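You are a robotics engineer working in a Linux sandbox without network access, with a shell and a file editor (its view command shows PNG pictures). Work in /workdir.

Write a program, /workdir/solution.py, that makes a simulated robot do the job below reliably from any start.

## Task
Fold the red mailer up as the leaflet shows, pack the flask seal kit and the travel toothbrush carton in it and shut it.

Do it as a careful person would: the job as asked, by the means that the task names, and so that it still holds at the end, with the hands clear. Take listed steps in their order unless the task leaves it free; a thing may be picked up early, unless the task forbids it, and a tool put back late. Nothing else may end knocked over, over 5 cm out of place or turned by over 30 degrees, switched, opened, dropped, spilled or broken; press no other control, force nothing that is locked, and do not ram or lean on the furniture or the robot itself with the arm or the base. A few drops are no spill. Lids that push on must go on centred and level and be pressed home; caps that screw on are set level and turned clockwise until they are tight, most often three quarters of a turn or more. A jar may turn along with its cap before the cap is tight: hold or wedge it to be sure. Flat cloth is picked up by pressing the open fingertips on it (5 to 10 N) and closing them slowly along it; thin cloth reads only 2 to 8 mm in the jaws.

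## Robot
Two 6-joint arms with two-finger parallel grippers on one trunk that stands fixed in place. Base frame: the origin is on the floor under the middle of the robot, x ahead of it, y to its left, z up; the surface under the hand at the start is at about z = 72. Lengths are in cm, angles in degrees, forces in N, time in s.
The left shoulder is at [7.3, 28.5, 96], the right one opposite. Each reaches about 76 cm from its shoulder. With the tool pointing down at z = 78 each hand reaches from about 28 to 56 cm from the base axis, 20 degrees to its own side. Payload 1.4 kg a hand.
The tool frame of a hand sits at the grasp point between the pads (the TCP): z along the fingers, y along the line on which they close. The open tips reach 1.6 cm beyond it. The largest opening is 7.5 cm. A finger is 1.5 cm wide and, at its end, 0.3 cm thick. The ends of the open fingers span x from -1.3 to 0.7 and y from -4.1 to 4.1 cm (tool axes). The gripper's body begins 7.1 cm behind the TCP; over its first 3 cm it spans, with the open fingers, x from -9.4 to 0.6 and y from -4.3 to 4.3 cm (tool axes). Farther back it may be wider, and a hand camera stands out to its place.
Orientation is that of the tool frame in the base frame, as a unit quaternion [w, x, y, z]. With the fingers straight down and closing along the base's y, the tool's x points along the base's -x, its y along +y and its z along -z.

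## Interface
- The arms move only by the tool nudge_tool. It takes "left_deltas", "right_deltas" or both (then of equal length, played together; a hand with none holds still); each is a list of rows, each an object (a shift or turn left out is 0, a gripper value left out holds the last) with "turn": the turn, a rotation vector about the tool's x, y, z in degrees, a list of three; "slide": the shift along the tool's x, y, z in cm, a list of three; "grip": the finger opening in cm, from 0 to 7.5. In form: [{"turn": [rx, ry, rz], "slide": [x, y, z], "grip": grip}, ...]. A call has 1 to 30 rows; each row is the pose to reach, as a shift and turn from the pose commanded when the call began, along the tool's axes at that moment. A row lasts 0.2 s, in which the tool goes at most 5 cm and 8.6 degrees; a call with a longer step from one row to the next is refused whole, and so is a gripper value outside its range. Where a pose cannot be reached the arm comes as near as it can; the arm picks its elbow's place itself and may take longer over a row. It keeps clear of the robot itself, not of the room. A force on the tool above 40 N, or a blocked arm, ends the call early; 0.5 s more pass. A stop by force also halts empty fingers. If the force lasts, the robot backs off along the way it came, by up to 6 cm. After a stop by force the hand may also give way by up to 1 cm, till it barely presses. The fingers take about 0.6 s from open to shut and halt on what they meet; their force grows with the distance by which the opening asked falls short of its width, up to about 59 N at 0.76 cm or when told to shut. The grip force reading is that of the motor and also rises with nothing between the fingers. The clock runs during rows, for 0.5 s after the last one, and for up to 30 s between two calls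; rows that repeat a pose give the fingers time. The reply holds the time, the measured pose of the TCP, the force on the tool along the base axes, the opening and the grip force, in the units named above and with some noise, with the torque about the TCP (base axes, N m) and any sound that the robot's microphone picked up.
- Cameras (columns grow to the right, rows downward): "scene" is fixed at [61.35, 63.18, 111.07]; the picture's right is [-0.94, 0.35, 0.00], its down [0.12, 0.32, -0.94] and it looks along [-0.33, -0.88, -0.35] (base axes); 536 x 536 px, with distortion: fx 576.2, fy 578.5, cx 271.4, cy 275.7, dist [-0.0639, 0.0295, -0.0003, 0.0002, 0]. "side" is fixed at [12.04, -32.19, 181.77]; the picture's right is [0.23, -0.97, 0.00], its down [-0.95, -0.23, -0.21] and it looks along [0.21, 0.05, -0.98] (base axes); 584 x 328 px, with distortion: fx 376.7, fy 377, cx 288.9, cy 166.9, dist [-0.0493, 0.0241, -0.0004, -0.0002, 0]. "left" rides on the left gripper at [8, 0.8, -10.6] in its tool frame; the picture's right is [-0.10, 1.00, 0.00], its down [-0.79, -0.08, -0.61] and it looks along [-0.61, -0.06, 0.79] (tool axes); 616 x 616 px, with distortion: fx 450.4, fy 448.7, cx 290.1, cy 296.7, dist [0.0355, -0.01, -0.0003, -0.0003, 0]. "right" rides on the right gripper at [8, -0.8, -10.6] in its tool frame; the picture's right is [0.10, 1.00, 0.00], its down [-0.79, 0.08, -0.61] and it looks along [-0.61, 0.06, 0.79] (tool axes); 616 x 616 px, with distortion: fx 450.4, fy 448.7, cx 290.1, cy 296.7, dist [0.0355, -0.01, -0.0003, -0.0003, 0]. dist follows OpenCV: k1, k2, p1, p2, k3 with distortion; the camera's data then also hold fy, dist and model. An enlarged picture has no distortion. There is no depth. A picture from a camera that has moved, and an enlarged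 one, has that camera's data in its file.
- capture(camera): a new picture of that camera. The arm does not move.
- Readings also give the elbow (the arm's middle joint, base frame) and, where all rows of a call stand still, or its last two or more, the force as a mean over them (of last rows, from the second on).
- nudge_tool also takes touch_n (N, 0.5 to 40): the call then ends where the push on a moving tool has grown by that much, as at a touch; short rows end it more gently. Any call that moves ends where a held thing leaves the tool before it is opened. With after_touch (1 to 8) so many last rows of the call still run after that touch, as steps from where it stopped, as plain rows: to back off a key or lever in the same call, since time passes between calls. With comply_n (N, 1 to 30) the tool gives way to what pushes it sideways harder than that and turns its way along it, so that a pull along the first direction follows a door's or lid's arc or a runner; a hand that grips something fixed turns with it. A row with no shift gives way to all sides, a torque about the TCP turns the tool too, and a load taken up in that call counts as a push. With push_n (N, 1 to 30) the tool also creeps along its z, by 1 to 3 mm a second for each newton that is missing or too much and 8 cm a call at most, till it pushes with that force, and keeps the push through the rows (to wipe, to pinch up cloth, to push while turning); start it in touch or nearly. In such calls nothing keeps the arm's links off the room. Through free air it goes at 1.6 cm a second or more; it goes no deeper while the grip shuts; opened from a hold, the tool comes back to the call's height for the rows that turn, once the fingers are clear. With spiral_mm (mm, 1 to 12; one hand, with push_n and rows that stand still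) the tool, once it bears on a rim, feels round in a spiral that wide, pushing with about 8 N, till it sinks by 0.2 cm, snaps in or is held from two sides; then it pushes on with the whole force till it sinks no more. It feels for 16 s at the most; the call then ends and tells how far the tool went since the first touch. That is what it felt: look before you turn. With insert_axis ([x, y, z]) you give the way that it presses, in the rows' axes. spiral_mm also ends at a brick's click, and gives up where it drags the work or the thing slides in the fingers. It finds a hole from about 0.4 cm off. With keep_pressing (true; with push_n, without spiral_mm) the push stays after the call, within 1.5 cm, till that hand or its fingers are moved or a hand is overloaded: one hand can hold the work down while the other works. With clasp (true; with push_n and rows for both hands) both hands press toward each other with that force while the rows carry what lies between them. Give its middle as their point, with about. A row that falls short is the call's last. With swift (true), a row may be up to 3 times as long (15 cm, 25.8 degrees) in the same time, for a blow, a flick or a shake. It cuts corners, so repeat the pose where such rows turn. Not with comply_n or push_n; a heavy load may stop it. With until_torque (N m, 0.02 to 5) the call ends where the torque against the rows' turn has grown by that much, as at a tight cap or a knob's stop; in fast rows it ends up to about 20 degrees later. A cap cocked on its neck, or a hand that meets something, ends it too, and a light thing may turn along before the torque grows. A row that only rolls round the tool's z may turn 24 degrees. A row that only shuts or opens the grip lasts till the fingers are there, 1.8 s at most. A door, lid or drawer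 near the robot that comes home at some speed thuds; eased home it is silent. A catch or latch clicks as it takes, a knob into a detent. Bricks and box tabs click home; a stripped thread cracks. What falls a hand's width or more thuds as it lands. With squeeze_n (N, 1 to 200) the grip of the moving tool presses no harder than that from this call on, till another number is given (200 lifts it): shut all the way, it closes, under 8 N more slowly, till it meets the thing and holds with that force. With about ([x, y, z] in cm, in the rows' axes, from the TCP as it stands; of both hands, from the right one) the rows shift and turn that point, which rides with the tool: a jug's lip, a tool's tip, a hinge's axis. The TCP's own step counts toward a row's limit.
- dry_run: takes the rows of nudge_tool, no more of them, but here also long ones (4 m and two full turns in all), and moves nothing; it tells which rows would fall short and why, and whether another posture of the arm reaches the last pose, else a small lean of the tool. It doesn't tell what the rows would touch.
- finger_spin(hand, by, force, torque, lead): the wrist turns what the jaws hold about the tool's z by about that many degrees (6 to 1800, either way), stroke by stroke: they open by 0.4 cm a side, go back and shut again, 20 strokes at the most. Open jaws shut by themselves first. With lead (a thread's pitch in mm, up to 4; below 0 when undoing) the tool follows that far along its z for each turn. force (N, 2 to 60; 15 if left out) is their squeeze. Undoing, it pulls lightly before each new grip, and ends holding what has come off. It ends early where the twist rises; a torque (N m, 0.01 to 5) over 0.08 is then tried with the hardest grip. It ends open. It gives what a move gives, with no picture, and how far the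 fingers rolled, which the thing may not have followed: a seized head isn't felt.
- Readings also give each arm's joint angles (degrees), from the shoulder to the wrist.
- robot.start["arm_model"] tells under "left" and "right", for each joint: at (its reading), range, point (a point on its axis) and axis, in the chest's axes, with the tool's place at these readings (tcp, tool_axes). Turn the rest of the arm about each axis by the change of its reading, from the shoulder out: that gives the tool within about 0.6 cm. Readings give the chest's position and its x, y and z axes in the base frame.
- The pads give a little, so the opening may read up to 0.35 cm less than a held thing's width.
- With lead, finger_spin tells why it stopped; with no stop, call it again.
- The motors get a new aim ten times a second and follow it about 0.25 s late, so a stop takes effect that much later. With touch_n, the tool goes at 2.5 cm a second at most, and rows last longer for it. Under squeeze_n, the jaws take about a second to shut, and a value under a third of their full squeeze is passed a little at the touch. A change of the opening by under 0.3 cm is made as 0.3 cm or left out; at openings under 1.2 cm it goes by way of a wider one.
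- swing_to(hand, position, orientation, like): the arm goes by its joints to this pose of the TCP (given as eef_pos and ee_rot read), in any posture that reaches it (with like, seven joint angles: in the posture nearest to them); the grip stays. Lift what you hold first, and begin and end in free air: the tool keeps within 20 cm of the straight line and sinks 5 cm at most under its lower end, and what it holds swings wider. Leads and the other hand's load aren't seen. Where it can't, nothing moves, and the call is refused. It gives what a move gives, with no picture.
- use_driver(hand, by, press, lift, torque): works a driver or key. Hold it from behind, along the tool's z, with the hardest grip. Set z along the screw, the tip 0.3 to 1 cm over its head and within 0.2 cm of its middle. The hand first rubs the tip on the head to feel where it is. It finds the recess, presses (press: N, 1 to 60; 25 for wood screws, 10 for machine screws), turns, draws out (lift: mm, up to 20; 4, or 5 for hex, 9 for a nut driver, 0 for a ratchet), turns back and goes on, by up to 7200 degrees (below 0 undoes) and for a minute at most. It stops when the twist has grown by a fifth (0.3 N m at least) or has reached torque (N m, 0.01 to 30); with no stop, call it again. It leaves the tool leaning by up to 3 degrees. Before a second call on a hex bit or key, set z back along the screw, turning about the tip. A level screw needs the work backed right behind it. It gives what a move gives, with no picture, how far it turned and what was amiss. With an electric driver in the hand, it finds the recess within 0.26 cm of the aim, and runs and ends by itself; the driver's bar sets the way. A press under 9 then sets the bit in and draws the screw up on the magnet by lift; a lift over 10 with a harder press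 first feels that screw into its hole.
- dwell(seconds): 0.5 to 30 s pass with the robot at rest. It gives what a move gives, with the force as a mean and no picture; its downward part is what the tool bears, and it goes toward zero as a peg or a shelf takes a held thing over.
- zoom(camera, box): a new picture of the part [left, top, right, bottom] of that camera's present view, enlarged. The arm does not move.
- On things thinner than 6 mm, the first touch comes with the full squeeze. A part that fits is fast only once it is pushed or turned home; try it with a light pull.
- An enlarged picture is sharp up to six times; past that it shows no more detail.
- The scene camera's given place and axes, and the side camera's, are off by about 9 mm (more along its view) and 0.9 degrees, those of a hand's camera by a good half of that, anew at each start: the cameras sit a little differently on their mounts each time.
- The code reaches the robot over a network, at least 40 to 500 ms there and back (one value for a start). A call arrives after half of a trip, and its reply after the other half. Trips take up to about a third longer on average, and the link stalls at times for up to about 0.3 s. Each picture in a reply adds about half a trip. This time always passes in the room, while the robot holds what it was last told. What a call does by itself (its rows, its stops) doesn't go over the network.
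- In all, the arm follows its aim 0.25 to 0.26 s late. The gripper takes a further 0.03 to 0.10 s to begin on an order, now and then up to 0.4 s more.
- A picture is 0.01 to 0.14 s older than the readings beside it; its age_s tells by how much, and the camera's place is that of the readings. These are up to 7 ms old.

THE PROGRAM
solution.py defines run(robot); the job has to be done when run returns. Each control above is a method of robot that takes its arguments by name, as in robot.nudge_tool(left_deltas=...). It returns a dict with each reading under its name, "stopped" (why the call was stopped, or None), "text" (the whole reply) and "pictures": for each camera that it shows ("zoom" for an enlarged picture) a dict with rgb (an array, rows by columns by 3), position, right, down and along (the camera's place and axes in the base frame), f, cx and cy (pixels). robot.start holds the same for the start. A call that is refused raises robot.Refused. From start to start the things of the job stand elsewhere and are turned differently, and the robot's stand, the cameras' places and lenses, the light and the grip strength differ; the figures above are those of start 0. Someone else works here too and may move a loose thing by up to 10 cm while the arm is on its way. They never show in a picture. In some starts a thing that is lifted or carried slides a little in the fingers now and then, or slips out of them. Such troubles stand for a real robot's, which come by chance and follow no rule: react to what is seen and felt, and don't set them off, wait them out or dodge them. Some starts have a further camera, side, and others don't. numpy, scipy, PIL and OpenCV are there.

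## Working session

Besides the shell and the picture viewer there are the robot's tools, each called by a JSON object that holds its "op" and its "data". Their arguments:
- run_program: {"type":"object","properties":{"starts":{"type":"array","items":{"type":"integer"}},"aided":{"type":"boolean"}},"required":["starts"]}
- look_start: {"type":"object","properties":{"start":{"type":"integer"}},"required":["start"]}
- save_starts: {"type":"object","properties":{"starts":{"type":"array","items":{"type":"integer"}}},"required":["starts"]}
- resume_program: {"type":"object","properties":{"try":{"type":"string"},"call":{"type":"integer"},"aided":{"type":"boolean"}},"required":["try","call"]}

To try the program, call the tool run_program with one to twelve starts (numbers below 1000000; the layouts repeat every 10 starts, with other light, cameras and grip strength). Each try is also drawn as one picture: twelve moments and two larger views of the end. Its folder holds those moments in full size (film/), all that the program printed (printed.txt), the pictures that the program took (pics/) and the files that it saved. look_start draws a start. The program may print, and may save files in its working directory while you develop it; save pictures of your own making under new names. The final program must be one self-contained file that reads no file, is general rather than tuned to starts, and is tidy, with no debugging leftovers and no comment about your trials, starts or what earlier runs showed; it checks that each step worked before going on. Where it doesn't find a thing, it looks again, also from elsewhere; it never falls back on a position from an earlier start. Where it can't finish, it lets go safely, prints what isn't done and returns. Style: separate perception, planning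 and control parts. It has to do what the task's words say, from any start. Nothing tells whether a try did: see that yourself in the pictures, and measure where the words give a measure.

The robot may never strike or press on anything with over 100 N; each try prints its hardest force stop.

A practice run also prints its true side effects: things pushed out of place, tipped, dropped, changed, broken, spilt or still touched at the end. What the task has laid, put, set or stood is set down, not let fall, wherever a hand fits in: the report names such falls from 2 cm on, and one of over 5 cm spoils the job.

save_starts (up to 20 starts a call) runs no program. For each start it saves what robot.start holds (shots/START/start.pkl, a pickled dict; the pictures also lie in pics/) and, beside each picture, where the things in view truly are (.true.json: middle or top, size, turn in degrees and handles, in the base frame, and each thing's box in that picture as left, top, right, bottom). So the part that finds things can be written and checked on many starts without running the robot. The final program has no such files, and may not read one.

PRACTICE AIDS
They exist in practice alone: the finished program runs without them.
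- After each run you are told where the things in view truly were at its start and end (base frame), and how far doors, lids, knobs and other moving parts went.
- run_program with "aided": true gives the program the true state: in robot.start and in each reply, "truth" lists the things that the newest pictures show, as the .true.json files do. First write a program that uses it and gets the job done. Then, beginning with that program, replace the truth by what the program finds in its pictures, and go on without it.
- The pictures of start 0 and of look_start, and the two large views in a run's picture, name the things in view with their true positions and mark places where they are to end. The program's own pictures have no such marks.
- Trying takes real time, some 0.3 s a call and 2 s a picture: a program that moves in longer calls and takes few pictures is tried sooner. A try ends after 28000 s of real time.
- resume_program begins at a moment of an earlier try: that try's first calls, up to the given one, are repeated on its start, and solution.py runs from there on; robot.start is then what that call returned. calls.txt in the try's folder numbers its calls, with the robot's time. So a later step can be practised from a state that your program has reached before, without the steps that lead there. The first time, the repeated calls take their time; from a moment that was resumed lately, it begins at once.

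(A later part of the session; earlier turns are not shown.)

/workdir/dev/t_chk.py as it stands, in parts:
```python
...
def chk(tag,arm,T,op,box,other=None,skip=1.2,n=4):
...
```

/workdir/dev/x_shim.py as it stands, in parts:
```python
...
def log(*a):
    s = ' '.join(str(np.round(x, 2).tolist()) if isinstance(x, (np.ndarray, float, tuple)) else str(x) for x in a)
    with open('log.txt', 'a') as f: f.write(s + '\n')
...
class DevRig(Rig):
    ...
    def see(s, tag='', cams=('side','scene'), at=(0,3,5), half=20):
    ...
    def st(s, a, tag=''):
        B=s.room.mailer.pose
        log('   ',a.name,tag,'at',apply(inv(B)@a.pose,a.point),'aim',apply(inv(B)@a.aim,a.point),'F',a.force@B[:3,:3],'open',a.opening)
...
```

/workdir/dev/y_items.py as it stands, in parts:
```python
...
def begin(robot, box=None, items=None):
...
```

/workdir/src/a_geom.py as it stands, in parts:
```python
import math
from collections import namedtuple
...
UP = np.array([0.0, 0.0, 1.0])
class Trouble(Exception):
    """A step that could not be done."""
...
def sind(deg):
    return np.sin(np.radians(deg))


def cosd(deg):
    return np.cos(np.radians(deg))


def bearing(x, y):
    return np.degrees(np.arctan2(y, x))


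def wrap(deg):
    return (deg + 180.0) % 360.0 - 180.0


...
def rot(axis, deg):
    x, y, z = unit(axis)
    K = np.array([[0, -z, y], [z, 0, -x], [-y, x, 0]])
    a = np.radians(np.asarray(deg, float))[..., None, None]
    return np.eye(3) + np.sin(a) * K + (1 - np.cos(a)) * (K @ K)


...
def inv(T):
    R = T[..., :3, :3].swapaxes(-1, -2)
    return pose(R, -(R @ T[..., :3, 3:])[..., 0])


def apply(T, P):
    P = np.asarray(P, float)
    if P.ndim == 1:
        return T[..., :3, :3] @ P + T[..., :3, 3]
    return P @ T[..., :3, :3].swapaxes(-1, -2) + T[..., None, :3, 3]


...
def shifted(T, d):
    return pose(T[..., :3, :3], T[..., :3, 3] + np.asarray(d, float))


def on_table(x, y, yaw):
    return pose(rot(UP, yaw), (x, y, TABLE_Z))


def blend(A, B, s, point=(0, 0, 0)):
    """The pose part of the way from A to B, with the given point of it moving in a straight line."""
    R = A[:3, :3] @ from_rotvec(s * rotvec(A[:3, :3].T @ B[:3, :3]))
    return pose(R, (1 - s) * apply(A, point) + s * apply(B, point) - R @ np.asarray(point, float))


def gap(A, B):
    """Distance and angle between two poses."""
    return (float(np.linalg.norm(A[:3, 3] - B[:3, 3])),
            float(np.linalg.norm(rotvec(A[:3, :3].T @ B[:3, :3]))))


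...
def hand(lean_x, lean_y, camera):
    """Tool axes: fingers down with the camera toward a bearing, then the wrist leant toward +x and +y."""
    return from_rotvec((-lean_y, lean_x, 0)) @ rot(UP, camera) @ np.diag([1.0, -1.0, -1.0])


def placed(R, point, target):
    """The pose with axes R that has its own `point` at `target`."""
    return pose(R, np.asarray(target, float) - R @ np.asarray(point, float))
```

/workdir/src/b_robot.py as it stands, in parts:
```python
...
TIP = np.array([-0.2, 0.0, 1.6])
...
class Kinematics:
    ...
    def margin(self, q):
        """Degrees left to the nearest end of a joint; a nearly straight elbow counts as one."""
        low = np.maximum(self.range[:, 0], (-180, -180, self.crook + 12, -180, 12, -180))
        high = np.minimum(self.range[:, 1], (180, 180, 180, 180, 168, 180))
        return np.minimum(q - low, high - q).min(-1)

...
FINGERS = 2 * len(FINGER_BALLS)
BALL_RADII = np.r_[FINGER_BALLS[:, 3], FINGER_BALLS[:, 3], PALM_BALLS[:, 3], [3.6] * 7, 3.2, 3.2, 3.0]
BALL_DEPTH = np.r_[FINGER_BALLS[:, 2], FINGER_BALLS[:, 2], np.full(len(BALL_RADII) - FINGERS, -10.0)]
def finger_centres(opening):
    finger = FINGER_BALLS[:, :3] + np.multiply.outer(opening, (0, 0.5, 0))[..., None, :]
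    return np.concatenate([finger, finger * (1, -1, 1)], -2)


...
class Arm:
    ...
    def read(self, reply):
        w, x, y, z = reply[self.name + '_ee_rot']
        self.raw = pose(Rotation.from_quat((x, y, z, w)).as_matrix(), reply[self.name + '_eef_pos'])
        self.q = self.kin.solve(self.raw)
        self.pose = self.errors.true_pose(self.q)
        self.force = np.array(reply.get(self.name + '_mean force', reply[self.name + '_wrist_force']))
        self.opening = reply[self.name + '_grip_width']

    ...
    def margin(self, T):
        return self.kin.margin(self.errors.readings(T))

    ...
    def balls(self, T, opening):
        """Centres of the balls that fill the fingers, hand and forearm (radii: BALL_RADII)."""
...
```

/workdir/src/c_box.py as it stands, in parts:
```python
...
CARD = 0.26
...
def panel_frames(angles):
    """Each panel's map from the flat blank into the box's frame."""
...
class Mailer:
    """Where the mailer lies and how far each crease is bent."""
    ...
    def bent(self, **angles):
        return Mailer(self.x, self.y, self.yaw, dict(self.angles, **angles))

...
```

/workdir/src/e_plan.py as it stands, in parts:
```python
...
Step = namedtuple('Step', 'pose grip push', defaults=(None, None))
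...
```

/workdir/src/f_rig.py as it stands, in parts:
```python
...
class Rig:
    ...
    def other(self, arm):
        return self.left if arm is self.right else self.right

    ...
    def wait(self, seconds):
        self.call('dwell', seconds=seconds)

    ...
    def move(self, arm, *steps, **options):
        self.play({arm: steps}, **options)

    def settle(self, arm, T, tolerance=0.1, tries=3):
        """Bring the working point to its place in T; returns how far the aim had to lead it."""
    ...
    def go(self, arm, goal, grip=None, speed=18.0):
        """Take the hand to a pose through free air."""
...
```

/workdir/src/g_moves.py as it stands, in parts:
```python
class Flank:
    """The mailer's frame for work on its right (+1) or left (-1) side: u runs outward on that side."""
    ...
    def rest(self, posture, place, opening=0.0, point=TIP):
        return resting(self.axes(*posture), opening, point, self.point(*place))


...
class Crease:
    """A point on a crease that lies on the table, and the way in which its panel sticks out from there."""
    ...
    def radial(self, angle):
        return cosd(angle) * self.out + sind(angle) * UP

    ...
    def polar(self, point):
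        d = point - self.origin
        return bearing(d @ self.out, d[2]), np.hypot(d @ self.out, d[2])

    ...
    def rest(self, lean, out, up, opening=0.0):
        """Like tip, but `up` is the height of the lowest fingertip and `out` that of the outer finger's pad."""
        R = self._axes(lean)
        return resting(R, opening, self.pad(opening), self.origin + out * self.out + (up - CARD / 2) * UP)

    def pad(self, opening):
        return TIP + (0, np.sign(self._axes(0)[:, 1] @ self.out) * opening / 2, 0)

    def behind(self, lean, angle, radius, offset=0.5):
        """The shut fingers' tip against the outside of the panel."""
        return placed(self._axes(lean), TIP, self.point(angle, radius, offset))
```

```bash
cd /workdir; cat dev/y_walls.py dev/e9.py dev/e11.py; cat dev/mk2.sh dev/mock2.py dev/lg; cat dev/t_env.py dev/t_chk.py dev/t_dp.py; cat dev/x_pic.py
```

```text
def hold(rig, arm, f, posture, place, force=20.0):
    T = f.rest(posture, place + (CARD,))
    arm.point = TIP
    rig.go(arm, shifted(T, -2.5 * T[:3, 2]), 0.0)
    lead = rig.settle(arm, shifted(T, 0.5 * UP), 0.2, 1)
    rig.move(arm, Step(shifted(T, lead), None, -force * UP), hold=1)

def let_go(rig, arm, way=2.5):
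    rig.move(arm, Step(arm.aim, None, (0, 0, 0)), shifted(arm.aim, -way * arm.aim[:3, 2]))

def pry(rig, arm, c, lever, top, opening=4.5, lean=7, F=7.5, shrink=0.0):
    arm.point = c.pad(opening)
    def at(a, r): return c.rest(lean, r * cosd(a), r * sind(a), opening)
    rig.go(arm, shifted(at(0, lever + 1.8), 2.5 * UP), opening)
    lead = rig.settle(arm, shifted(at(0, lever + 1.6), 0.6 * UP), 0.15, 2)
    rig.move(arm, Step(shifted(at(0, lever + 1.5), lead), None, -2 * UP), Step(at(0, lever), None, -F * c.out - 2 * UP), hold=2, speed=4)
    def arc(a): return Step(at(a, lever - shrink * (a / top) ** 2), None, -F * c.radial(a) + 1.5 * c.radial(a + 90))
    rig.move(arm, *map(arc, np.linspace(0, top, int(top * lever / 45) + 2)[1:]), speed=4.5, hold=1)
    got, radius = c.polar(apply(arm.pose, arm.point)); log('   pry', top, got, radius - lever, arm.force); rig.see('top', ('side',))
    rig.move(arm, Step(at(got, lever + 2.2), None, (0, 0, 0)), speed=5)

def sweep(rig, arm, c, a0, radius, leans, top=143, wait=15, k=4.5):
    def arc(a): return Step(c.behind(np.interp(a, (45, 110), leans), a, radius), None, k * c.radial(a + 90))
    for a1 in [a for a in (70, 120) if a > a0] + [top]:
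        rig.move(arm, *map(arc, np.linspace(a0, a1, 6)), speed=6, hold=2); log('   sweep', a1, c.polar(apply(arm.pose, TIP)), arm.force @ c.radial(a1 + 90)); rig.see('swept', ('side', 'scene') if a1 == top else ('side',)); a0 = a1
    rig.wait(wait)
    rig.move(arm, *[arc(a)._replace(push=(0, 0, 0)) for a in range(130, 69, -10)], speed=8)
    rig.move(arm, shifted(arm.aim, 3 * c.out + UP))

def front_wall(rig):
    L, R = rig.left, rig.right
    f = Flank(rig.room.mailer, 1)
    hold(rig, R, f, (10, 30, 0), (0, 8.5))
    pry(rig, L, Crease(f, (0, 5.15), (0, -1), 0), 15.8, 36, F=10, opening=2.5, lean=9)
    box = rig.see('front pried', ('side',))
    L.point = TIP; c = Crease(f, (2.7, -5.15), (0, -1), 0)
    rig.room.mailer = box.bent(front=25, back=0)
    rig.go(L, c.rest(50, 8.5, 2), 0.0)
    lead = rig.settle(L, c.rest(50, 7.3, 0.5), 0.2, 1)
    rig.move(L, *[shifted(c.rest(50, v, w), lead) for v, w in ((6.3, .2), (4.8, .2))], speed=5, hold=1); rig.st(L); rig.see('under', ('side', 'scene'))
    let_go(rig, R); f = Flank(rig.see('let go', ('side',)), 1); c = Crease(f, (2.7, -5.15), (0, -1), 0)
    hold(rig, R, f, (10, 35, 0), (2.7, 1.0)); rig.see('held', ('side',))
    sweep(rig, L, c, 15, 5.2, (50, 45))
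    let_go(rig, R); rig.see('front done')

def back_wall(rig):
    L, R = rig.left, rig.right
    f = Flank(rig.room.mailer, 1)
    R.point = TIP; c = Crease(f, (0, 5.15), (0, 1), 0)
    rig.go(R, c.rest(55, 24.5, 1.5), 0.0)
    rig.room.mailer = rig.room.mailer.bent(front=55)
    hold(rig, L, f, (0, -40, 0), (0, 0.7)); rig.see('held', ('side',))
    lead = rig.settle(R, c.rest(55, 23, 0.5), 0.2, 1)
    rig.move(R, *[shifted(c.rest(55, v, w), lead) for v, w in ((21.5, .4), (19, .7))], speed=5, hold=1); rig.st(R); rig.see('under', ('side',))
    for way in (((15, 19), (30, 18.5)), ((43, 18), (55, 17)), ((63, 15), (68, 13)), ((72, 9), (72, 6.3))):
        rig.move(R, *[Step(c.behind(55, a, r), None, 25 / r * c.radial(a + 90)) for a, r in way], speed=8, hold=2); rig.st(R); rig.see('up', ('side',))
    sweep(rig, R, c, 72, 6.0, (58, 43))
    rig.see('free'); let_go(rig, L, 7); rig.see('back done')

def run(robot):
    rig = begin(robot)
    try:
        move_item(rig, 'carton', [pose(rot(UP, a), (42, -42, 72.9)) for a in (0, 180)])
        rig.call('capture', camera='side'); true_items(rig)
        drag_to(rig, (43, 9, 178))
        back_wall(rig)
        front_wall(rig)
    except Trouble as e:
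        log('TROUBLE', e); rig.see('end')

def run(robot):
    rig = begin(robot, Mailer(43.3, 8.7, 180), dict(kit=(56.2, 40.2, -168), carton=(42, -41.6, 180)))
    try: front_wall(rig); back_wall(rig)
    except Trouble as e:
        log('TROUBLE', e); rig.see('end')
#!/bin/bash
cd /workdir; cat src/[abcefg]_*.py dev/s4.py dev/x_pic.py dev/x_shim.py "$@" > solution.py; python3 -m py_compile solution.py
# kinematic dry run: python3 mock2.py start
import sys,os,pickle,json,glob,time,numpy as np
ns={}; exec(compile(open('/workdir/solution.py').read(),'solution.py','exec'),ns); globals().update(ns)
class Mock:
    class Refused(Exception): pass
    def __init__(s,n):
        s.start=pickle.load(open(f'/workdir/shots/{n}/start.pkl','rb'))
        s.start['truth']=[t for f in glob.glob(f'/workdir/shots/{n}/pics/*.true.json') for t in (lambda j: j if isinstance(j,list) else j['things'])(json.load(open(f)))]
        s.r=dict(s.start,truth=[]); s.A={k:Arm(k,s.start) for k in ('left','right')}; s.T={k:a.raw for k,a in s.A.items()}; s.calls=0; s.t=0
    def put(s,k,T):
        q=s.A[k].kin.solve(T)
        if s.A[k].kin.margin(q)<0: print('mock: short',k,np.round(q))
        s.T[k]=T; s.r[k+'_eef_pos']=T[:3,3].tolist(); s.r[k+'_ee_rot']=np.roll(Rotation.from_matrix(T[:3,:3]).as_quat(),1).tolist()
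    def out(s):
        s.calls+=1; s.t+=.5
        return dict(s.r,text='',stopped=None)
    def swing_to(s,hand,position,orientation,like=None): s.put(hand,pose(Rotation.from_quat(np.roll(orientation,-1)).as_matrix(),position)); return s.out()
    def nudge_tool(s,left_deltas=None,right_deltas=None,**kw):
        s.t+=.2*len(left_deltas or right_deltas)
        for k,rows in (('left',left_deltas),('right',right_deltas)):
            T0=s.T[k]; prev=T0
            for r in rows or []:
                T=T0@pose(from_rotvec(r['turn']),r['slide']); d,a=gap(prev,T); prev=T
                if d>5 or a>8.6: print('mock: row too long',d,a)
                s.put(k,T)
                if 'grip' in r: s.r[k+'_grip_width']=r['grip']
        return s.out()
    def dry_run(s,**kw): return s.out()
    def dwell(s,seconds): s.t+=seconds; return s.out()
    def capture(s,camera): return dict(s.out(),pictures={camera:s.start['pictures'][camera]})
    def zoom(s,camera,box): return dict(s.out(),pictures={'zoom':s.start['pictures'][camera]})
os.makedirs('/tmp/mock',exist_ok=True); os.chdir('/tmp/mock'); open('log.txt','w')
t0=time.time(); m=Mock(int(sys.argv[1])); run(m); print(open('log.txt').read()[-int(sys.argv[2]):] if len(sys.argv)>2 else ''); print('ok',m.calls,'calls',round(m.t),'s robot',round(time.time()-t0),'s cpu')
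#!/bin/bash
d=$(ls -d /workdir/runs/* | tail -1); [ -n "$1" ] && d=$(ls -d /workdir/runs/$(printf %03d $1)_*); cat $(find $d -name log.txt)
# offline environment: all of src, plus a start
import sys,os,glob,json,pickle,time
for _f in sorted(glob.glob('/workdir/src/[a-g]_*.py')): exec(compile(open(_f).read(),_f,'exec'))
np.set_printoptions(suppress=True,linewidth=220,precision=2)
def start(n): return pickle.load(open('/workdir/shots/%d/start.pkl'%n,'rb'))
exec(open('/workdir/dev/t_env.py').read())
st=start(4); L,R=Arm('left',st),Arm('right',st); room=Room()
def chk(tag,arm,T,op,box,other=None,skip=1.2,n=4):
    room.mailer=box
    C=arm.balls(T,op); G={k:(g-BALL_RADII) for k,g in room.gaps(C).items()}
    far=BALL_DEPTH<1.6-skip
    s=sorted((G[k][far].min(),k,int(np.flatnonzero(far)[G[k][far].argmin()])) for k in G)[:n]
    tips=sorted((G[k][~far].min(),k) for k in G)[:2]
    def part(i): return 'f%.0f'%(1.6-BALL_DEPTH[i]) if i<FINGERS else ('cam' if FINGERS+20<=i<FINGERS+26 else 'palm' if i<FINGERS+20 else 'arm')
    q=arm.errors.readings(T)
    print('%-10s m%4.0f q%s | %s | tip %s %s'%(tag,arm.margin(T),np.round(q).astype(int),' '.join('%s:%.1f(%s)'%(k,g,part(i)) for g,k,i in s),' '.join('%s:%.1f'%(k,g) for g,k in tips),'' if other is None else '| arms %.1f'%arms_gap(C,other[0].balls(other[1],other[2]))))
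import itertools
def best(tag,arm,f,keys,op=0,other=None,lus=range(-20,61,10),lvs=range(-50,21,10),cams=range(-180,180,15),n=4,skip=2.0,rest=False):
    P=list(itertools.product(lus,lvs,cams)); Rs=np.array([f.axes(*p) for p in P]); cl=np.full(len(P),9.); mg=np.full(len(P),99.); ag=np.full(len(P),99.)
    for place,box in keys:
        room.mailer=box
        T=pose(Rs,f.point(*place)-Rs@TIP); C=arm.balls(T,op)
        g=(np.min(list(room.gaps(C).values()),0)-BALL_RADII)[:,BALL_DEPTH<1.6-skip].min(1)
        cl=np.minimum(cl,g); mg=np.minimum(mg,arm.margin(T))
        if other: ag=np.minimum(ag,arms_gap(C,other[0].balls(other[1],other[2])))
    s=np.minimum(np.minimum(cl,mg/20),ag/4)+0.001*mg
    print(tag,' | '.join('%s c%.1f m%.0f a%.1f'%(P[i],cl[i],mg[i],ag[i]) for i in np.argsort(-s)[:n]))
exec(open('/workdir/dev/t_chk.py').read())
NEAR=np.flatnonzero(BALL_DEPTH[:FINGERS]>0.5)
def touch(Rs,F,spot,op=0.0):
    T=pose(Rs,apply(F,(*spot,0))-Rs@TIP); n=F[:3,2]
    d=((apply(T,finger_centres(op)[NEAR])-F[:3,3])@n+BALL_RADII[NEAR]).max(-1)
    return pose(Rs,T[...,:3,3]-d[...,None]*n)
def score(arm,T,box,other,skip=2.0,op=0,ignore=()):
    room.mailer=box; C=arm.balls(T,op)
    cl=(np.min([g for k,g in room.gaps(C).items() if k not in ignore],0)-BALL_RADII)[:,BALL_DEPTH<1.6-skip].min(1)
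    mg=arm.margin(T); ag=arms_gap(C,other[0].balls(other[1],other[2])) if other else 99+0*mg
    return cl,mg,ag
def dp(arm,f,keys,other,P,lam=0.004,cap=0.8):
    """keys: (label, box, panel, spot)"""
    P=np.array(P,float); Rs=np.array([f.axes(*p) for p in P]); S=[]
    for lab,box,panel,spot in keys:
        T=touch(Rs,box.frames()[panel],spot); ok=arm.margin(T)>5
        cl=np.full(len(P),-9.); mg=cl.copy(); ag=cl.copy()
        cl[ok],mg[ok],ag[ok]=score(arm,T[ok],box,other)
        S.append((np.minimum(np.minimum(np.minimum(cl,mg/20),ag/4),cap),cl,mg,ag))
    idx=[np.argsort(-s[0])[:500] for s in S]
    cost=np.exp(-3*S[0][0][idx[0]]); back=[]
    for k in range(1,len(keys)):
        tr=np.einsum('aij,bij->ab',Rs[idx[k-1]],Rs[idx[k]]); ang=np.degrees(np.arccos(np.clip((tr-1)/2,-1,1)))
        c=cost[:,None]+lam*ang**2/20; back.append(c.argmin(0)); cost=c.min(0)+np.exp(-3*S[k][0][idx[k]])
    j=cost.argmin(); path=[j]
    for b in back[::-1]: j=b[j]; path.append(j)
    for k,j in enumerate(path[::-1]):
        i=idx[k][j]; print('  ',keys[k][0],P[i].astype(int).tolist(),'c%.1f m%.0f a%.1f'%(S[k][1][i],S[k][2][i],S[k][3][i]))

class Picture:
    """A picture with its camera; `pose` maps camera axes (right, down, along) into the base frame."""

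    def __init__(self, data):
        self.rgb = data['rgb']
        u, _, vt = np.linalg.svd(np.column_stack([data['right'], data['down'], data['along']]))
        self.given = pose(u @ vt, data['position'])
        self.pose = self.given.copy()
        self.f = np.array([data['f'], data.get('fy', data['f'])], float)
        self.c = np.array([data['cx'], data['cy']], float)
        dist = data.get('dist')
        self.dist = np.zeros(5) if dist is None else np.asarray(dist, float)
        self.h, self.w = self.rgb.shape[:2]

    def to_pixels(self, Q):
        """Pixels of points given in the camera's axes."""
        depth = np.maximum(Q[..., 2], 0.5)
        x, y = Q[..., 0] / depth, Q[..., 1] / depth
        k1, k2, p1, p2, k3 = self.dist
        r2 = np.minimum(x * x + y * y, 1.5)
        radial = 1 + r2 * (k1 + r2 * (k2 + r2 * k3))
        xd = x * radial + 2 * p1 * x * y + p2 * (r2 + 2 * x * x)
        yd = y * radial + p1 * (r2 + 2 * y * y) + 2 * p2 * x * y
        return np.stack([xd, yd], -1) * self.f + self.c

    def project(self, P):
        return self.to_pixels(apply(inv(self.pose), P))

    def rays(self, pixels):
        K = np.array([[self.f[0], 0, self.c[0]], [0, self.f[1], self.c[1]], [0, 0, 1]])
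        xy = cv2.undistortPoints(np.asarray(pixels, float).reshape(-1, 1, 2), K, self.dist).reshape(-1, 2)
        return np.column_stack([xy, np.ones(len(xy))]) @ self.pose[:3, :3].T

    def on_level(self, pixels, z):
        d = self.rays(pixels)
        return self.pose[:3, 3] + d * ((z - self.pose[2, 3]) / d[:, 2:3])
```

```bash
cd /workdir; ls start0/pics shots/4 shots/4/pics; ls runs | tail -8; cat dev/v.py; cat shots/4/pics/*scene.true.json | head -80
```

```text
shots/4:
pics
start.pkl

shots/4/pics:
000_left.json
000_left.png
000_left.true.json
000_right.json
000_right.png
000_right.true.json
000_scene.json
000_scene.png
000_scene.true.json
000_side.json
000_side.png
000_side.true.json

start0/pics:
000_left.json
000_left.png
000_right.json
000_right.png
000_scene.json
000_scene.png
000_side.json
000_side.png
031_start4
032_start4
033_start4
034_start4
035_start4
036_start4
037_start4
038_start4
exec(open('/workdir/dev/tools.py').read())
# v.py run cols size idx...
n=int(sys.argv[1]); cols=int(sys.argv[2]); sz=int(sys.argv[3])
fs=[f for f in sorted(glob.glob(rundir(n)+'/pics/*.png')) if not os.path.basename(f).startswith('000')]
idx=eval('np.r_[%s]'%sys.argv[4]) if len(sys.argv)>4 else range(len(fs))
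idx=[i for i in idx if i<len(fs)]
ims=[np.clip(255*(cv2.imread(fs[i])[:,:,::-1]/255.)**0.75,0,255).astype(np.uint8) for i in idx]
h=int(sz*min(i.shape[0]/i.shape[1] for i in ims))
montage(ims,cols,size=(sz,min(h,sz)),labels=['%d:%s'%(i,os.path.basename(fs[i])[:-4]) for i in idx]); print(len(fs),'pictures')
{"time_s": 0.0, "things": [{"name": "red mailer", "centre": [45.6, 6.1, 72.1], "size": [19.6, 10.3, 0.3], "yaw": -102.0, "tilt": 0, "foot_top_z": [72.0, 72.3], "box": [249, 298, 341, 360]}, {"name": "flask seal kit", "centre": [56.2, 40.2, 72.9], "size": [7.5, 5.2, 1.8], "yaw": -168.0, "tilt": 0, "foot_top_z": [72.0, 73.8], "box": [169, 432, 241, 481]}, {"name": "red mailer inside", "top": [46.0, 6.0, 72.3], "size": [15.2, 7.6], "yaw": -102.0}, {"name": "travel toothbrush carton", "centre": [52.6, -21.5, 72.9], "size": [12.5, 3.2, 1.8], "yaw": -156.0, "tilt": 0, "foot_top_z": [72.0, 73.8], "box": [229, 250, 294, 272]}, {"name": "red mailer right inner wall", "centre": [41.3, -13.3, 72.1], "handles": [[40.8, -15.6, 72.1]], "moves": "turns", "axis": [-0.98, 0.22, 0.0], "pivot": [42.0, -10.3, 72.1], "now": -0.0, "shut_open": [90.0, 0.0], "box": [292, 272, 349, 288]}, {"name": "red mailer right wall top", "centre": [42.0, -10.0, 72.1], "moves": "turns", "axis": [-0.98, 0.22, 0.0], "pivot": [42.1, -9.6, 72.1], "now": -0.0, "shut_open": [90.0, 0.0], "box": [291, 283, 345, 290]}, {"name": "red mailer left inner wall", "centre": [49.9, 25.5, 72.1], "handles": [[50.4, 27.8, 72.1]], "moves": "turns", "axis": [0.98, -0.22, 0.0], "pivot": [49.2, 22.5, 72.1], "now": -0.0, "shut_open": [90.0, 0.0], "box": [226, 376, 308, 410]}]}
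```

View /workdir/start0/pics/000_scene.png

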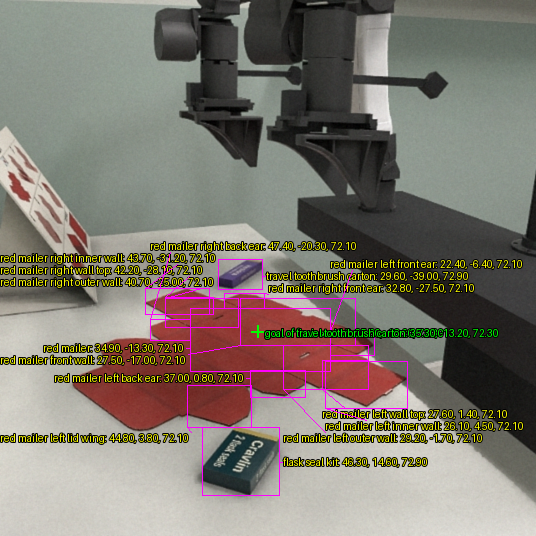

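```bash
cd /workdir; dev/lg 38 | tail -60; ls runs/038_start4; tail -5 runs/038_start4/calls.txt
```

```text
   item kit [56.2, 40.2, 72.9] -168.0 0 [7.5, 5.2, 1.8]
   item carton [42.0, -41.6, 72.9] -180.0 0 [12.5, 3.2, 1.8]
   pry 36 34.16 -0.45 [2.1, 7.0, 2.3]
   tilt 31 [43.3, 7.9, 74.8]
#12 top box 43.3 7.9 180 back=31 front=6 outerL=2 outerR=2
   tilt 5 [43.3, 8.7, 72.6]
#14 front pried box 43.3 8.7 180 back=5
    left  at [2.84, -10.24, 0.2] aim [2.7, -9.95, 0.37] F [-1.7, -2.6, -0.6] open 0.0
   tilt 6 [43.3, 8.7, 72.7]
#19 under box 43.3 8.7 180 back=6 outerL=1 outerR=1
   tilt 6 [43.3, 8.7, 72.7]
#21 let go box 43.3 8.7 180 back=6 outerL=1 outerR=1
#25 held box 43.3 8.7 180 back=7 front=15
   sweep 70 [55.38, 4.67] -6.74
#27 swept box 43.3 8.7 180 back=7 front=57
   sweep 120 [112.4, 4.56] -5.03
#29 swept box 43.3 8.7 180 back=7 front=114
   sweep 143 [135.55, 4.54] -7.58
#32 swept box 43.3 8.7 180 back=7 front=136 front_earL=-3 front_earR=-3
   tilt 7 [43.3, 8.7, 72.8]
#38 front done box 43.3 8.7 180 back=7 front=81 front_earL=-1 front_earR=-1
#44 held box 43.4 7.2 178 back=8 front=54 front_earL=-1 front_earR=-1
    right  at [-0.87, 22.96, 0.92] aim [-0.84, 22.75, 0.98] F [-2.05, 1.53, -1.2] open 0.0
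#48 under box 43.4 7.2 178 back=13 front=53 front_earL=-1 front_earR=-1 lid=2
    right  at [-0.54, 19.76, 9.17] aim [-0.6, 19.91, 8.95] F [-3.39, 1.61, -2.93] open 0.0
#50 up box 43.4 7.2 178 back=29 flap=3 front=53 front_earL=-1 front_earR=-1 lid=10
    right  at [-0.4, 13.89, 13.83] aim [-0.38, 13.81, 13.77] F [-1.94, 2.09, -1.25] open 0.0
#52 up box 43.4 7.2 178 back=51 flap=2 front=53 front_earL=-1 front_earR=-1 lid=12
    right  at [-0.04, 8.81, 12.23] aim [-0.21, 8.98, 12.0] F [3.47, 3.55, 1.13] open 0.0
#54 up box 43.4 7.2 178 back=70 flap=1 front=53 front_earL=-1 front_earR=-1 lid=9
    right  at [-0.04, 5.56, 6.61] aim [-0.11, 6.07, 5.97] F [2.55, 5.0, 2.18] open 0.0
#56 up box 43.4 7.2 178 back=88 flap=1 front=53 front_earL=-1 front_earR=-1 lid=2
   sweep 120 [118.25, 5.62] -5.54
#58 swept box 43.4 7.2 178 back=131 flap=1 front=53 front_earL=-1 front_earR=-1 lid=1
   sweep 143 [127.97, 5.42] -12.6
#61 swept box 43.4 7.2 178 back=138 back_earL=-7 back_earR=-7 flap=1 front=53 front_earL=-1 front_earR=-1 lid=-11
#66 free box 43.4 7.2 178 back=80 back_earL=-1 back_earR=-1 flap=1 front=52 front_earL=-1 front_earR=-1
#69 back done box 43.1 7.7 -179 back=79 back_earL=-1 back_earR=-1 flap=1 front=65 front_earL=-1 front_earR=-1
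calls.txt
film
film.png
log.txt
pics
printed.txt
solution.py
101 185.9 s zoom
102 186.0 s zoom
103 188.8 s nudge_tool
104 188.9 s zoom
105 188.9 s zoom
```

```bash
cd /workdir; cat >> src/g_moves.py <<'EOF'


FINGER_ENDS = np.flatnonzero(BALL_DEPTH[:FINGERS] > 0.5)


def against(F, spot, R, opening=0.0, point=TIP):
    """The pose with axes R whose fingertip touches the outside of the panel with the frame F at a spot."""
    T = placed(R, point, apply(F, (*spot, 0)))
    ends = apply(T, finger_centres(opening)[FINGER_ENDS])
    near = np.linalg.norm(ends - apply(T, point), axis=1) < 2.0
    depth = ((ends - F[:3, 3]) @ F[:3, 2] + BALL_RADII[FINGER_ENDS])[near].max()
    return shifted(T, -depth * F[:3, 2])


def between(x, table):
    """The row of a table {x: values} at x."""
    return [np.interp(x, list(table), column) for column in np.transpose(list(table.values()))]


def wall_grasp(box, u, lean, camera, depth=2.6):
    """The pose, in the mailer's frame, that takes the front wall by its faces."""
    F = panel_frames(box.angles)['front']
    R = F[:3, :3] @ rot((1, 0, 0), 90) @ hand(lean, 0, camera)
    return placed(R, TIP, apply(F, (u, -11.45 + depth, CARD / 2)))


def plan_turn(room, arms, goal):
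    """One hand on the front wall takes the mailer toward the goal, as far as it can.

    Returns the arm, its grasp in the mailer's frame, and the mailer's poses.
    """
    box, end = room.mailer, on_table(*goal)
    count = int(max(gap(box.pose, end)[0] / 2.5, gap(box.pose, end)[1] / 8)) + 2
    poses = np.array([blend(box.pose, end, s) for s in np.linspace(0, 1, count)])
    options = []
    for arm, u, lean, camera in itertools.product(arms, (-6, -3.5, 3.5, 6), (-30, -15, 0, 15, 30), (0, 180)):
        grasp = wall_grasp(box, u, lean, camera)
        ease = arm.margin(poses @ grasp).clip(max=25)
        if ease[:2].min() < 6:
            continue
        centres = arm.balls(poses @ grasp, 3.0)
        own = box.gaps(apply(box.pose @ inv(poses), centres))
        gaps = [g for name, g in own.items() if not name.startswith('front')]
        gaps += [g for name, g in room.gaps(centres).items() if name not in own]
        ease = np.minimum(ease, 12 * (np.min(gaps, 0) - BALL_RADII).min(-1))
        reached = count if ease.min() > 6 else int((ease > 6).argmin())
        if reached > 1:
            options.append((reached, ease[:reached].min() - 0.1 * abs(lean) - 0.3 * abs(u), arm, grasp))
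    if not options:
        raise Trouble('the mailer stands where no hand can take hold of it')
    reached, _, arm, grasp = max(options, key=lambda option: option[:2])
    return arm, grasp, poses[:reached]
EOF
sed -i 's/^import math$/import itertools\nimport math/' src/a_geom.py
cat > /tmp/t1.py <<'EOF'
exec(open('/workdir/dev/t_chk.py').read())
for p in ((43,9,178),(40,6,185),(45,13,172),(44,5,172)):
  room.mailer=box=Mailer(*p,dict(front=80,back=79))
  arm,g,poses=plan_turn(room,(L,R),(41,0,-90)); print(arm.name,g[:3,3],g[:3,2],g[:3,0],len(poses),poses[-1][:2,3],arm.margin(poses@g))
chk('g',arm,poses[0]@g,3,box)
EOF
python3 /tmp/t1.py
```

```text
left [-5.8  -6.07  5.35] [ 0.    0.17 -0.98] [1. 0. 0.] 11 [41.33  1.5 ] [32.49 37.81 42.81 47.51 51.87 55.86 55.78 46.22 36.17 25.61 14.55]
right [ 4.47 -6.02  5.04] [-0.5   0.15 -0.85] [ 0.87  0.09 -0.49] 12 [41.  0.] [35.48 48.52 52.09 55.06 58.65 62.84 60.   55.24 51.6  49.15 47.97 48.11]
left [-5.8  -6.07  5.35] [ 0.    0.17 -0.98] [1. 0. 0.] 12 [41.62  2.  ] [21.35 29.94 35.82 41.25 46.29 50.95 55.19 57.4  47.64 37.36 26.53 15.17]
right [ 6.97 -6.02  5.04] [-0.5   0.15 -0.85] [ 0.87  0.09 -0.49] 14 [41.  0.] [ 6.11 30.49 45.62 50.85 53.4  56.55 60.31 58.66 53.3  49.06 46.01 44.2  43.69 44.5 ]
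g          m   6 q[ 58  76  32  68 121  63] | front:1.4(f1) front_earR:1.8(f4) table:4.1(f1) base:4.4(f1) | tip front:1.3 front_earR:2.9 
```

```bash
cd /workdir; cat > dev/y_walls.py <<'EOF'

def hold(rig, arm, f, posture, place, force=20.0):
    T = f.rest(posture, place + (CARD,))
    arm.point = TIP
    rig.go(arm, shifted(T, -2.5 * T[:3, 2]), 0.0)
    lead = rig.settle(arm, shifted(T, 0.5 * UP), 0.2, 1)
    rig.move(arm, Step(shifted(T, lead), None, -force * UP), hold=1)

def let_go(rig, arm, way=2.5):
    rig.move(arm, Step(arm.aim, None, (0, 0, 0)), shifted(arm.aim, -way * arm.aim[:3, 2]))

def pry(rig, arm, c, lever, top, opening=4.5, lean=7, F=7.5, shrink=0.0):
    arm.point = c.pad(opening)
    def at(a, r): return c.rest(lean, r * cosd(a), r * sind(a), opening)
    rig.go(arm, shifted(at(0, lever + 1.8), 2.5 * UP), opening)
    lead = rig.settle(arm, shifted(at(0, lever + 1.6), 0.6 * UP), 0.15, 2)
    rig.move(arm, Step(shifted(at(0, lever + 1.5), lead), None, -2 * UP), Step(at(0, lever), None, -F * c.out - 2 * UP), hold=2, speed=4)
    def arc(a): return Step(at(a, lever - shrink * (a / top) ** 2), None, -F * c.radial(a) + 1.5 * c.radial(a + 90))
    rig.move(arm, *map(arc, np.linspace(0, top, int(top * lever / 45) + 2)[1:]), speed=4.5, hold=1)
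    got, radius = c.polar(apply(arm.pose, arm.point)); log('   pry', top, got, radius - lever, arm.force); rig.see('top', ('side',))
    rig.move(arm, Step(at(got, lever + 2.2), None, (0, 0, 0)), speed=5)

def sweep(rig, arm, c, a0, radius, leans, top=143, wait=15, k=4.5):
    def arc(a): return Step(c.behind(np.interp(a, (45, 110), leans), a, radius), None, k * c.radial(a + 90))
    rig.move(arm, *map(arc, np.linspace(a0, top, 12)), speed=6, hold=2); log('   sweep', top, c.polar(apply(arm.pose, TIP)), arm.force @ c.radial(top + 90)); rig.see('swept', ('side',))
    if wait: rig.wait(wait)
    rig.move(arm, *[arc(a)._replace(push=(0, 0, 0)) for a in np.linspace(top, 0.5 * top, 7)[1:]], speed=8)
    rig.move(arm, shifted(arm.aim, 3 * c.out + UP))

def scoop(rig, arm, c, lever, low=0.2):
    arm.point = TIP
    rig.go(arm, c.rest(50, lever + 2.2, 2), 0.0)
    lead = rig.settle(arm, c.rest(50, lever + 1, 0.5), 0.2, 1)
    rig.move(arm, *[shifted(c.rest(50, v, low), lead) for v in (lever, lever - 1.5)], speed=5, hold=1); rig.st(arm); rig.see('under', ('side',))

def loosen(rig):
    L, R = rig.left, rig.right
    f = Flank(rig.room.mailer, 1)
    hold(rig, R, f, (10, 30, 0), (0, 8.5))
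    pry(rig, L, Crease(f, (0, 5.15), (0, -1), 0), 15.8, 42, F=10, opening=2.5, lean=9)
    box = rig.see('front pried', ('side',))
    rig.room.mailer = box.bent(front=25, back=0)
    scoop(rig, L, Crease(f, (2.7, -5.15), (0, -1), 0), 6.3)
    let_go(rig, R); f = Flank(rig.see('let go', ('side',)), 1); c = Crease(f, (2.7, -5.15), (0, -1), 0)
    hold(rig, R, f, (10, 35, 0), (2.7, 1.0)); rig.see('held', ('side',))
    sweep(rig, L, c, 15, 5.2, (50, 45), top=58, wait=0)
    let_go(rig, R); rig.see('front loosened')

def back_wall(rig):
    L, R = rig.left, rig.right
    f = Flank(rig.room.mailer, 1)
    R.point = TIP; c = Crease(f, (0, 5.15), (0, 1), 0)
    rig.go(R, c.rest(55, 24.5, 1.5), 0.0)
    hold(rig, L, f, (0, -52, 0), (0, 0.0)); rig.see('held', ('side',))
    lead = rig.settle(R, c.rest(55, 23, 0.5), 0.2, 1)
    rig.move(R, *[shifted(c.rest(55, v, w), lead) for v, w in ((21.5, .4), (19, .7))], speed=5, hold=1); rig.st(R); rig.see('under', ('side',))
    way = ((15, 19), (30, 18.5), (43, 18), (55, 17), (63, 15), (68, 13), (72, 9), (72, 6.3))
    rig.move(R, *[Step(c.behind(55, a, r), None, 25 / r * c.radial(a + 90)) for a, r in way], speed=8, hold=2); rig.st(R); rig.see('up', ('side',))
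    sweep(rig, R, c, 72, 6.0, (58, 43), wait=25)
    let_go(rig, L, 7); rig.see('back done')

def front_wall(rig):
    L, R = rig.left, rig.right
    f = Flank(rig.room.mailer, 1); c = Crease(f, (2.7, -5.15), (0, -1), 0)
    rig.go(L, c.rest(50, 10, 3), 0.0)
    hold(rig, R, f, (35, -6, 0), (5, 2.6)); rig.see('held', ('side',))
    scoop(rig, L, c, 6.3, 0.4)
    sweep(rig, L, c, 15, 5.2, (50, 45), wait=25)
    let_go(rig, R, 7); rig.see('front done')

def turn(rig, goal):
    arm, grasp, poses = plan_turn(rig.room, rig.arms, goal); log('turn', arm.name, grasp[:3, 3], poses[-1][:2, 3])
    park(rig, rig.other(arm))
    arm.point = TIP; T = poses[0] @ grasp
    rig.go(arm, shifted(T, -4.5 * T[:3, 2]), 3.5)
    rig.settle(arm, T, 0.2, 1)
    rig.move(arm, Step(arm.aim, 0.0), hold=3, squeeze_n=14); rig.st(arm, 'gripped'); rig.see('gripped', ('side',))
    held = inv(poses[0]) @ arm.aim
    rig.move(arm, *[shifted(P @ held, 0.4 * UP) for P in poses], speed=8, turn=24)
    rig.settle(arm, poses[-1] @ held, 0.2, 1)
    P = poses[-1]; rig.room.mailer = rig.room.mailer.at(P[0, 3], P[1, 3], bearing(P[0, 0], P[1, 0]))
    rig.move(arm, Step(arm.aim, 3.0), hold=2, squeeze_n=200)
    rig.move(arm, shifted(arm.aim, -5 * arm.aim[:3, 2])); rig.see('turned')

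def park(rig, arm):
    arm.point = TIP
    rig.go(arm, placed(hand(0, 0, 180), TIP, (32, arm.side * 34, 90)))
EOF
cat > dev/e11.py <<'EOF'

def run(robot):
    rig = begin(robot, Mailer(43.3, 8.7, 180), dict(kit=(56.2, 40.2, -168), carton=(42, -41.6, 180)))
    mock = robot.__class__.__name__ == 'Mock'
    def fake(**k):
        if mock: rig.room.mailer = rig.room.mailer.bent(**k)
    try:
        loosen(rig); fake(front=20); back_wall(rig); fake(back=80); front_wall(rig); fake(front=80); turn(rig, (41, 0, -90))
    except Trouble as e:
        log('TROUBLE', e); rig.see('end')
EOF
dev/mk2.sh dev/y_items.py dev/y_drag.py dev/y_walls.py dev/e11.py && python3 dev/mock2.py 4 600
```

```text
 7.57, 5.97] F [-0.1, -0.1, -0.6] open 0.0
#46 up box 43.3 8.7 -180 
   sweep 143 [151.35, 5.32] 0.54
#48 swept box 43.3 8.7 -180 
#54 back done box 43.3 8.7 -180 
#61 held box 43.3 8.7 -180 
    left  at [2.43, -9.94, 1.02] aim [2.49, -10.11, 0.78] F [0.3, 0.2, -0.1] open 0.0
#66 under box 43.3 8.7 -180 
   sweep 143 [150.98, 4.65] 0.2
#68 swept box 43.3 8.7 -180 
#74 front done box 43.3 8.7 -180 
turn left [-5.8, -6.07, 5.35] [41.38, 1.45]
    left gripped at [-6.08, -5.89, 3.91] aim [-6.15, -5.8, 4.16] F [0.3, 0.2, -0.1] open 0.0
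#81 gripped box 43.3 8.7 -180 
#88 turned box 41.4 1.5 -105 

ok 88 calls 194 s robot 3 s cpu
```

```bash
cd /workdir; cat >> dev/y_walls.py <<'EOF'

def turn_to(rig, goal):
    for _ in range(3):
        b = rig.room.mailer
        if abs(wrap(b.yaw - goal[2])) < 4 and abs(b.x - goal[0]) < 1.2 and abs(b.y - goal[1]) < 2.5: return
        turn(rig, goal)
EOF
sed -i 's/turn(rig, (41, 0, -90))/turn_to(rig, (41, 0, -90))/' dev/e11.py
dev/mk2.sh dev/y_items.py dev/y_drag.py dev/y_walls.py dev/e11.py && python3 dev/mock2.py 4 400
```

```text
 
turn left [-5.8, -6.07, 5.35] [41.38, 1.45]
    left gripped at [-6.08, -5.89, 3.91] aim [-6.15, -5.8, 4.16] F [0.3, 0.2, -0.1] open 0.0
#81 gripped box 43.3 8.7 -180 
#88 turned box 41.4 1.5 -105 
turn left [-3.7, -6.07, 5.35] [41.0, 0.0]
    left gripped at [-3.21, -5.69, 4.07] aim [-3.31, -5.71, 4.07] F [0.27, -0.24, -0.1] open 0.0
#94 gripped box 41.4 1.5 -105 
#101 turned box 41.0 0.0 -90 

ok 101 calls 211 s robot 3 s cpu
```

{"op": "resume_program", "data": {"try": "029_start4", "call": 36, "aided": true}}

```text
start 4: the program ran to its end; ended at 251 s after 80 calls; force stops 0; side effects: none; picture: runs/039_start4/film.png
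truly, at the start (base frame, cm): red mailer middle [45.6, 6.1, 72.1], turned -102.0 degrees; flask seal kit middle [56.2, 40.2, 72.9], turned -168.0 degrees; red mailer inside top [46.0, 6.0, 72.3], turned -102.0 degrees; travel toothbrush carton middle [52.6, -21.5, 72.9], turned -156.0 degrees; red mailer right inner wall middle [41.3, -13.3, 72.1], turned to -0.0 degrees (shut 90.0, open 0.0); red mailer right wall top middle [42.0, -10.0, 72.1], turned to -0.0 degrees (shut 90.0, open 0.0); red mailer left inner wall middle [49.9, 25.5, 72.1], turned to -0.0 degrees (shut 90.0, open 0.0)
truly, at the end (base frame, cm): red mailer middle [40.6, 0.0, 72.1], turned -90.0 degrees; flask seal kit middle [56.2, 40.2, 72.9], turned -168.0 degrees; red mailer inside top [41.0, 0.0, 72.3], turned -90.0 degrees; travel toothbrush carton middle [42.0, -41.6, 72.9], turned -180.0 degrees; red mailer right front ear middle [34.9, -11.8, 75.1], turned to -1.1 degrees (shut 90.0, open 0.0); red mailer front wall middle [34.9, -0.1, 75.2], turned to 79.8 degrees (shut 90.0, open 0.0); red mailer right outer wall middle [40.7, -13.0, 72.2], turned to 0.3 degrees (shut 90.0, open 0.0); red mailer right wall top middle [40.7, -16.5, 72.2], turned to 0.0 degrees (shut 90.0, open 0.0); red mailer right lid wing middle [47.4, -11.0, 83.3], turned to 0.0 degrees (shut 90.0, open 0.0); red mailer right back ear middle [46.6, -11.7, 75.1], turned to -9.2 degrees (shut 90.0, open 0.0); red mailer right inner wall middle [40.7, -19.9, 72.2], turned to -0.0 degrees (shut 90.0, open 0.0); red mailer lid middle [47.4, 0.0, 83.3], turned to 0.8 degrees (shut 90.0, open 0.0); red mailer back wall middle [46.2, 0.0, 75.3], turned to 81.4 degrees (shut 90.0, open 0.0); red mailer tuck flap middle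 [48.4, 0.0, 91.0], turned to 0.9 degrees (shut 90.0, open 0.0); red mailer left front ear middle [34.8, 11.7, 75.1], turned to -1.1 degrees (shut 90.0, open 0.0); red mailer left lid wing middle [47.3, 11.0, 83.3], turned to 0.0 degrees (shut 90.0, open 0.0)
truly, parts that move: red mailer right inner wall turns from 90 (shut) to 0 (open) degrees: -0 at the start, -0 to -0 on the way, -0 at the end; red mailer right wall top turns from 90 (shut) to 0 (open) degrees: -0 at the start, -0 to -0 on the way, 0 at the end; red mailer left inner wall turns from 90 (shut) to 0 (open) degrees: -0 at the start, -0 to -0 on the way, -0 at the end; red mailer front wall turns from 90 (shut) to 0 (open) degrees: -0 at the start, -0 to 136.8 on the way, 79.8 at the end; red mailer right lid wing turns from 90 (shut) to 0 (open) degrees: 0 at the start, 0 to 0 on the way, 0 at the end; red mailer tuck flap turns from 90 (shut) to 0 (open) degrees: 0 at the start, 0 to 1.3 on the way, 0.9 at the end; red mailer right front ear turns from 90 (shut) to 0 (open) degrees: 0 at the start, -4.2 to 0 on the way, -1.1 at the end; red mailer left front ear turns from 90 (shut) to 0 (open) degrees: 0 at the start, -4.2 to 0 on the way, -1.1 at the end
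```

```bash
cd /workdir; dev/lg
```

```text
   item kit [56.2, 40.2, 72.9] -168.0 0 [7.5, 5.2, 1.8]
   item carton [42.0, -41.6, 72.9] -180.0 0 [12.5, 3.2, 1.8]
   pry 42 39.52 -0.38 [1.3, 8.2, 2.0]
   tilt 36 [43.3, 7.7, 75.2]
#11 top box 43.3 7.7 180 back=36 front=6 outerL=2 outerR=2
   tilt 7 [43.3, 8.7, 72.8]
#13 front pried box 43.3 8.7 180 back=7 outerL=1 outerR=1
    left  at [2.65, -10.0, 0.34] aim [2.56, -10.02, 0.45] F [-1.7, -0.9, -1.2] open 0.0
   tilt 7 [43.3, 8.7, 72.8]
#18 under box 43.3 8.7 180 back=7 outerL=1 outerR=1
   tilt 8 [43.3, 8.7, 72.9]
#20 let go box 43.3 8.7 180 back=8 outerL=1 outerR=1
#24 held box 43.3 8.7 180 back=9 front=16
   sweep 58 [49.86, 4.78] -6.27
#26 swept box 43.3 8.7 180 back=9 front=52
   tilt 9 [43.3, 8.7, 73.0]
#31 front loosened box 43.3 8.7 180 back=9 front=24
#36 held box 42.9 6.3 178 back=9 front=24
    right  at [-1.05, 22.03, 0.84] aim [-1.16, 21.72, 0.9] F [-0.41, 3.09, -1.6] open 0.0
#39 under box 42.9 6.3 178 back=16 front=24 lid=2
    right  at [-0.58, 4.5, 7.0] aim [-0.58, 5.16, 5.97] F [2.48, 4.63, 2.68] open 0.0
#41 up box 42.9 6.3 178 back=96 flap=1 front=24 lid=3
   sweep 143 [128.68, 5.87] -13.41
#43 swept box 42.9 6.3 178 back=143 back_earL=-18 back_earR=-18 flap=1 front=24
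#49 back done box 43.0 6.3 178 back=85 back_earL=-9 back_earR=-9 front=24
#55 held box 42.9 6.3 178 back=83 back_earL=-9 back_earR=-9 front=24
    left  at [2.63, -10.05, 0.72] aim [2.57, -10.0, 0.73] F [-6.97, -0.94, -4.3] open 0.0
#60 under box 43.0 6.3 178 back=83 back_earL=-9 back_earR=-9 front=24
   sweep 143 [135.97, 4.66] -7.52
#62 swept box 43.0 6.3 178 back=83 back_earL=-9 back_earR=-9 front=136 front_earL=-3 front_earR=-3
#68 front done box 43.0 6.3 178 back=83 back_earR=-9 front=81 front_earL=-1 front_earR=-1
turn right [6.97, -5.9, 5.06] [41.0, 0.0]
    right gripped at [6.1, -5.72, 3.67] aim [5.95, -5.91, 3.88] F [0.38, 1.01, 0.07] open 0.26
   tilt 1 [43.0, 6.3, 72.2]
#74 gripped box 43.0 6.3 178 back=82 back_earR=-9 front=80 front_earL=-1 front_earR=-1
#80 turned box 40.6 0.0 -90 back=81 back_earR=-9 front=80 front_earL=-1 front_earR=-1
```

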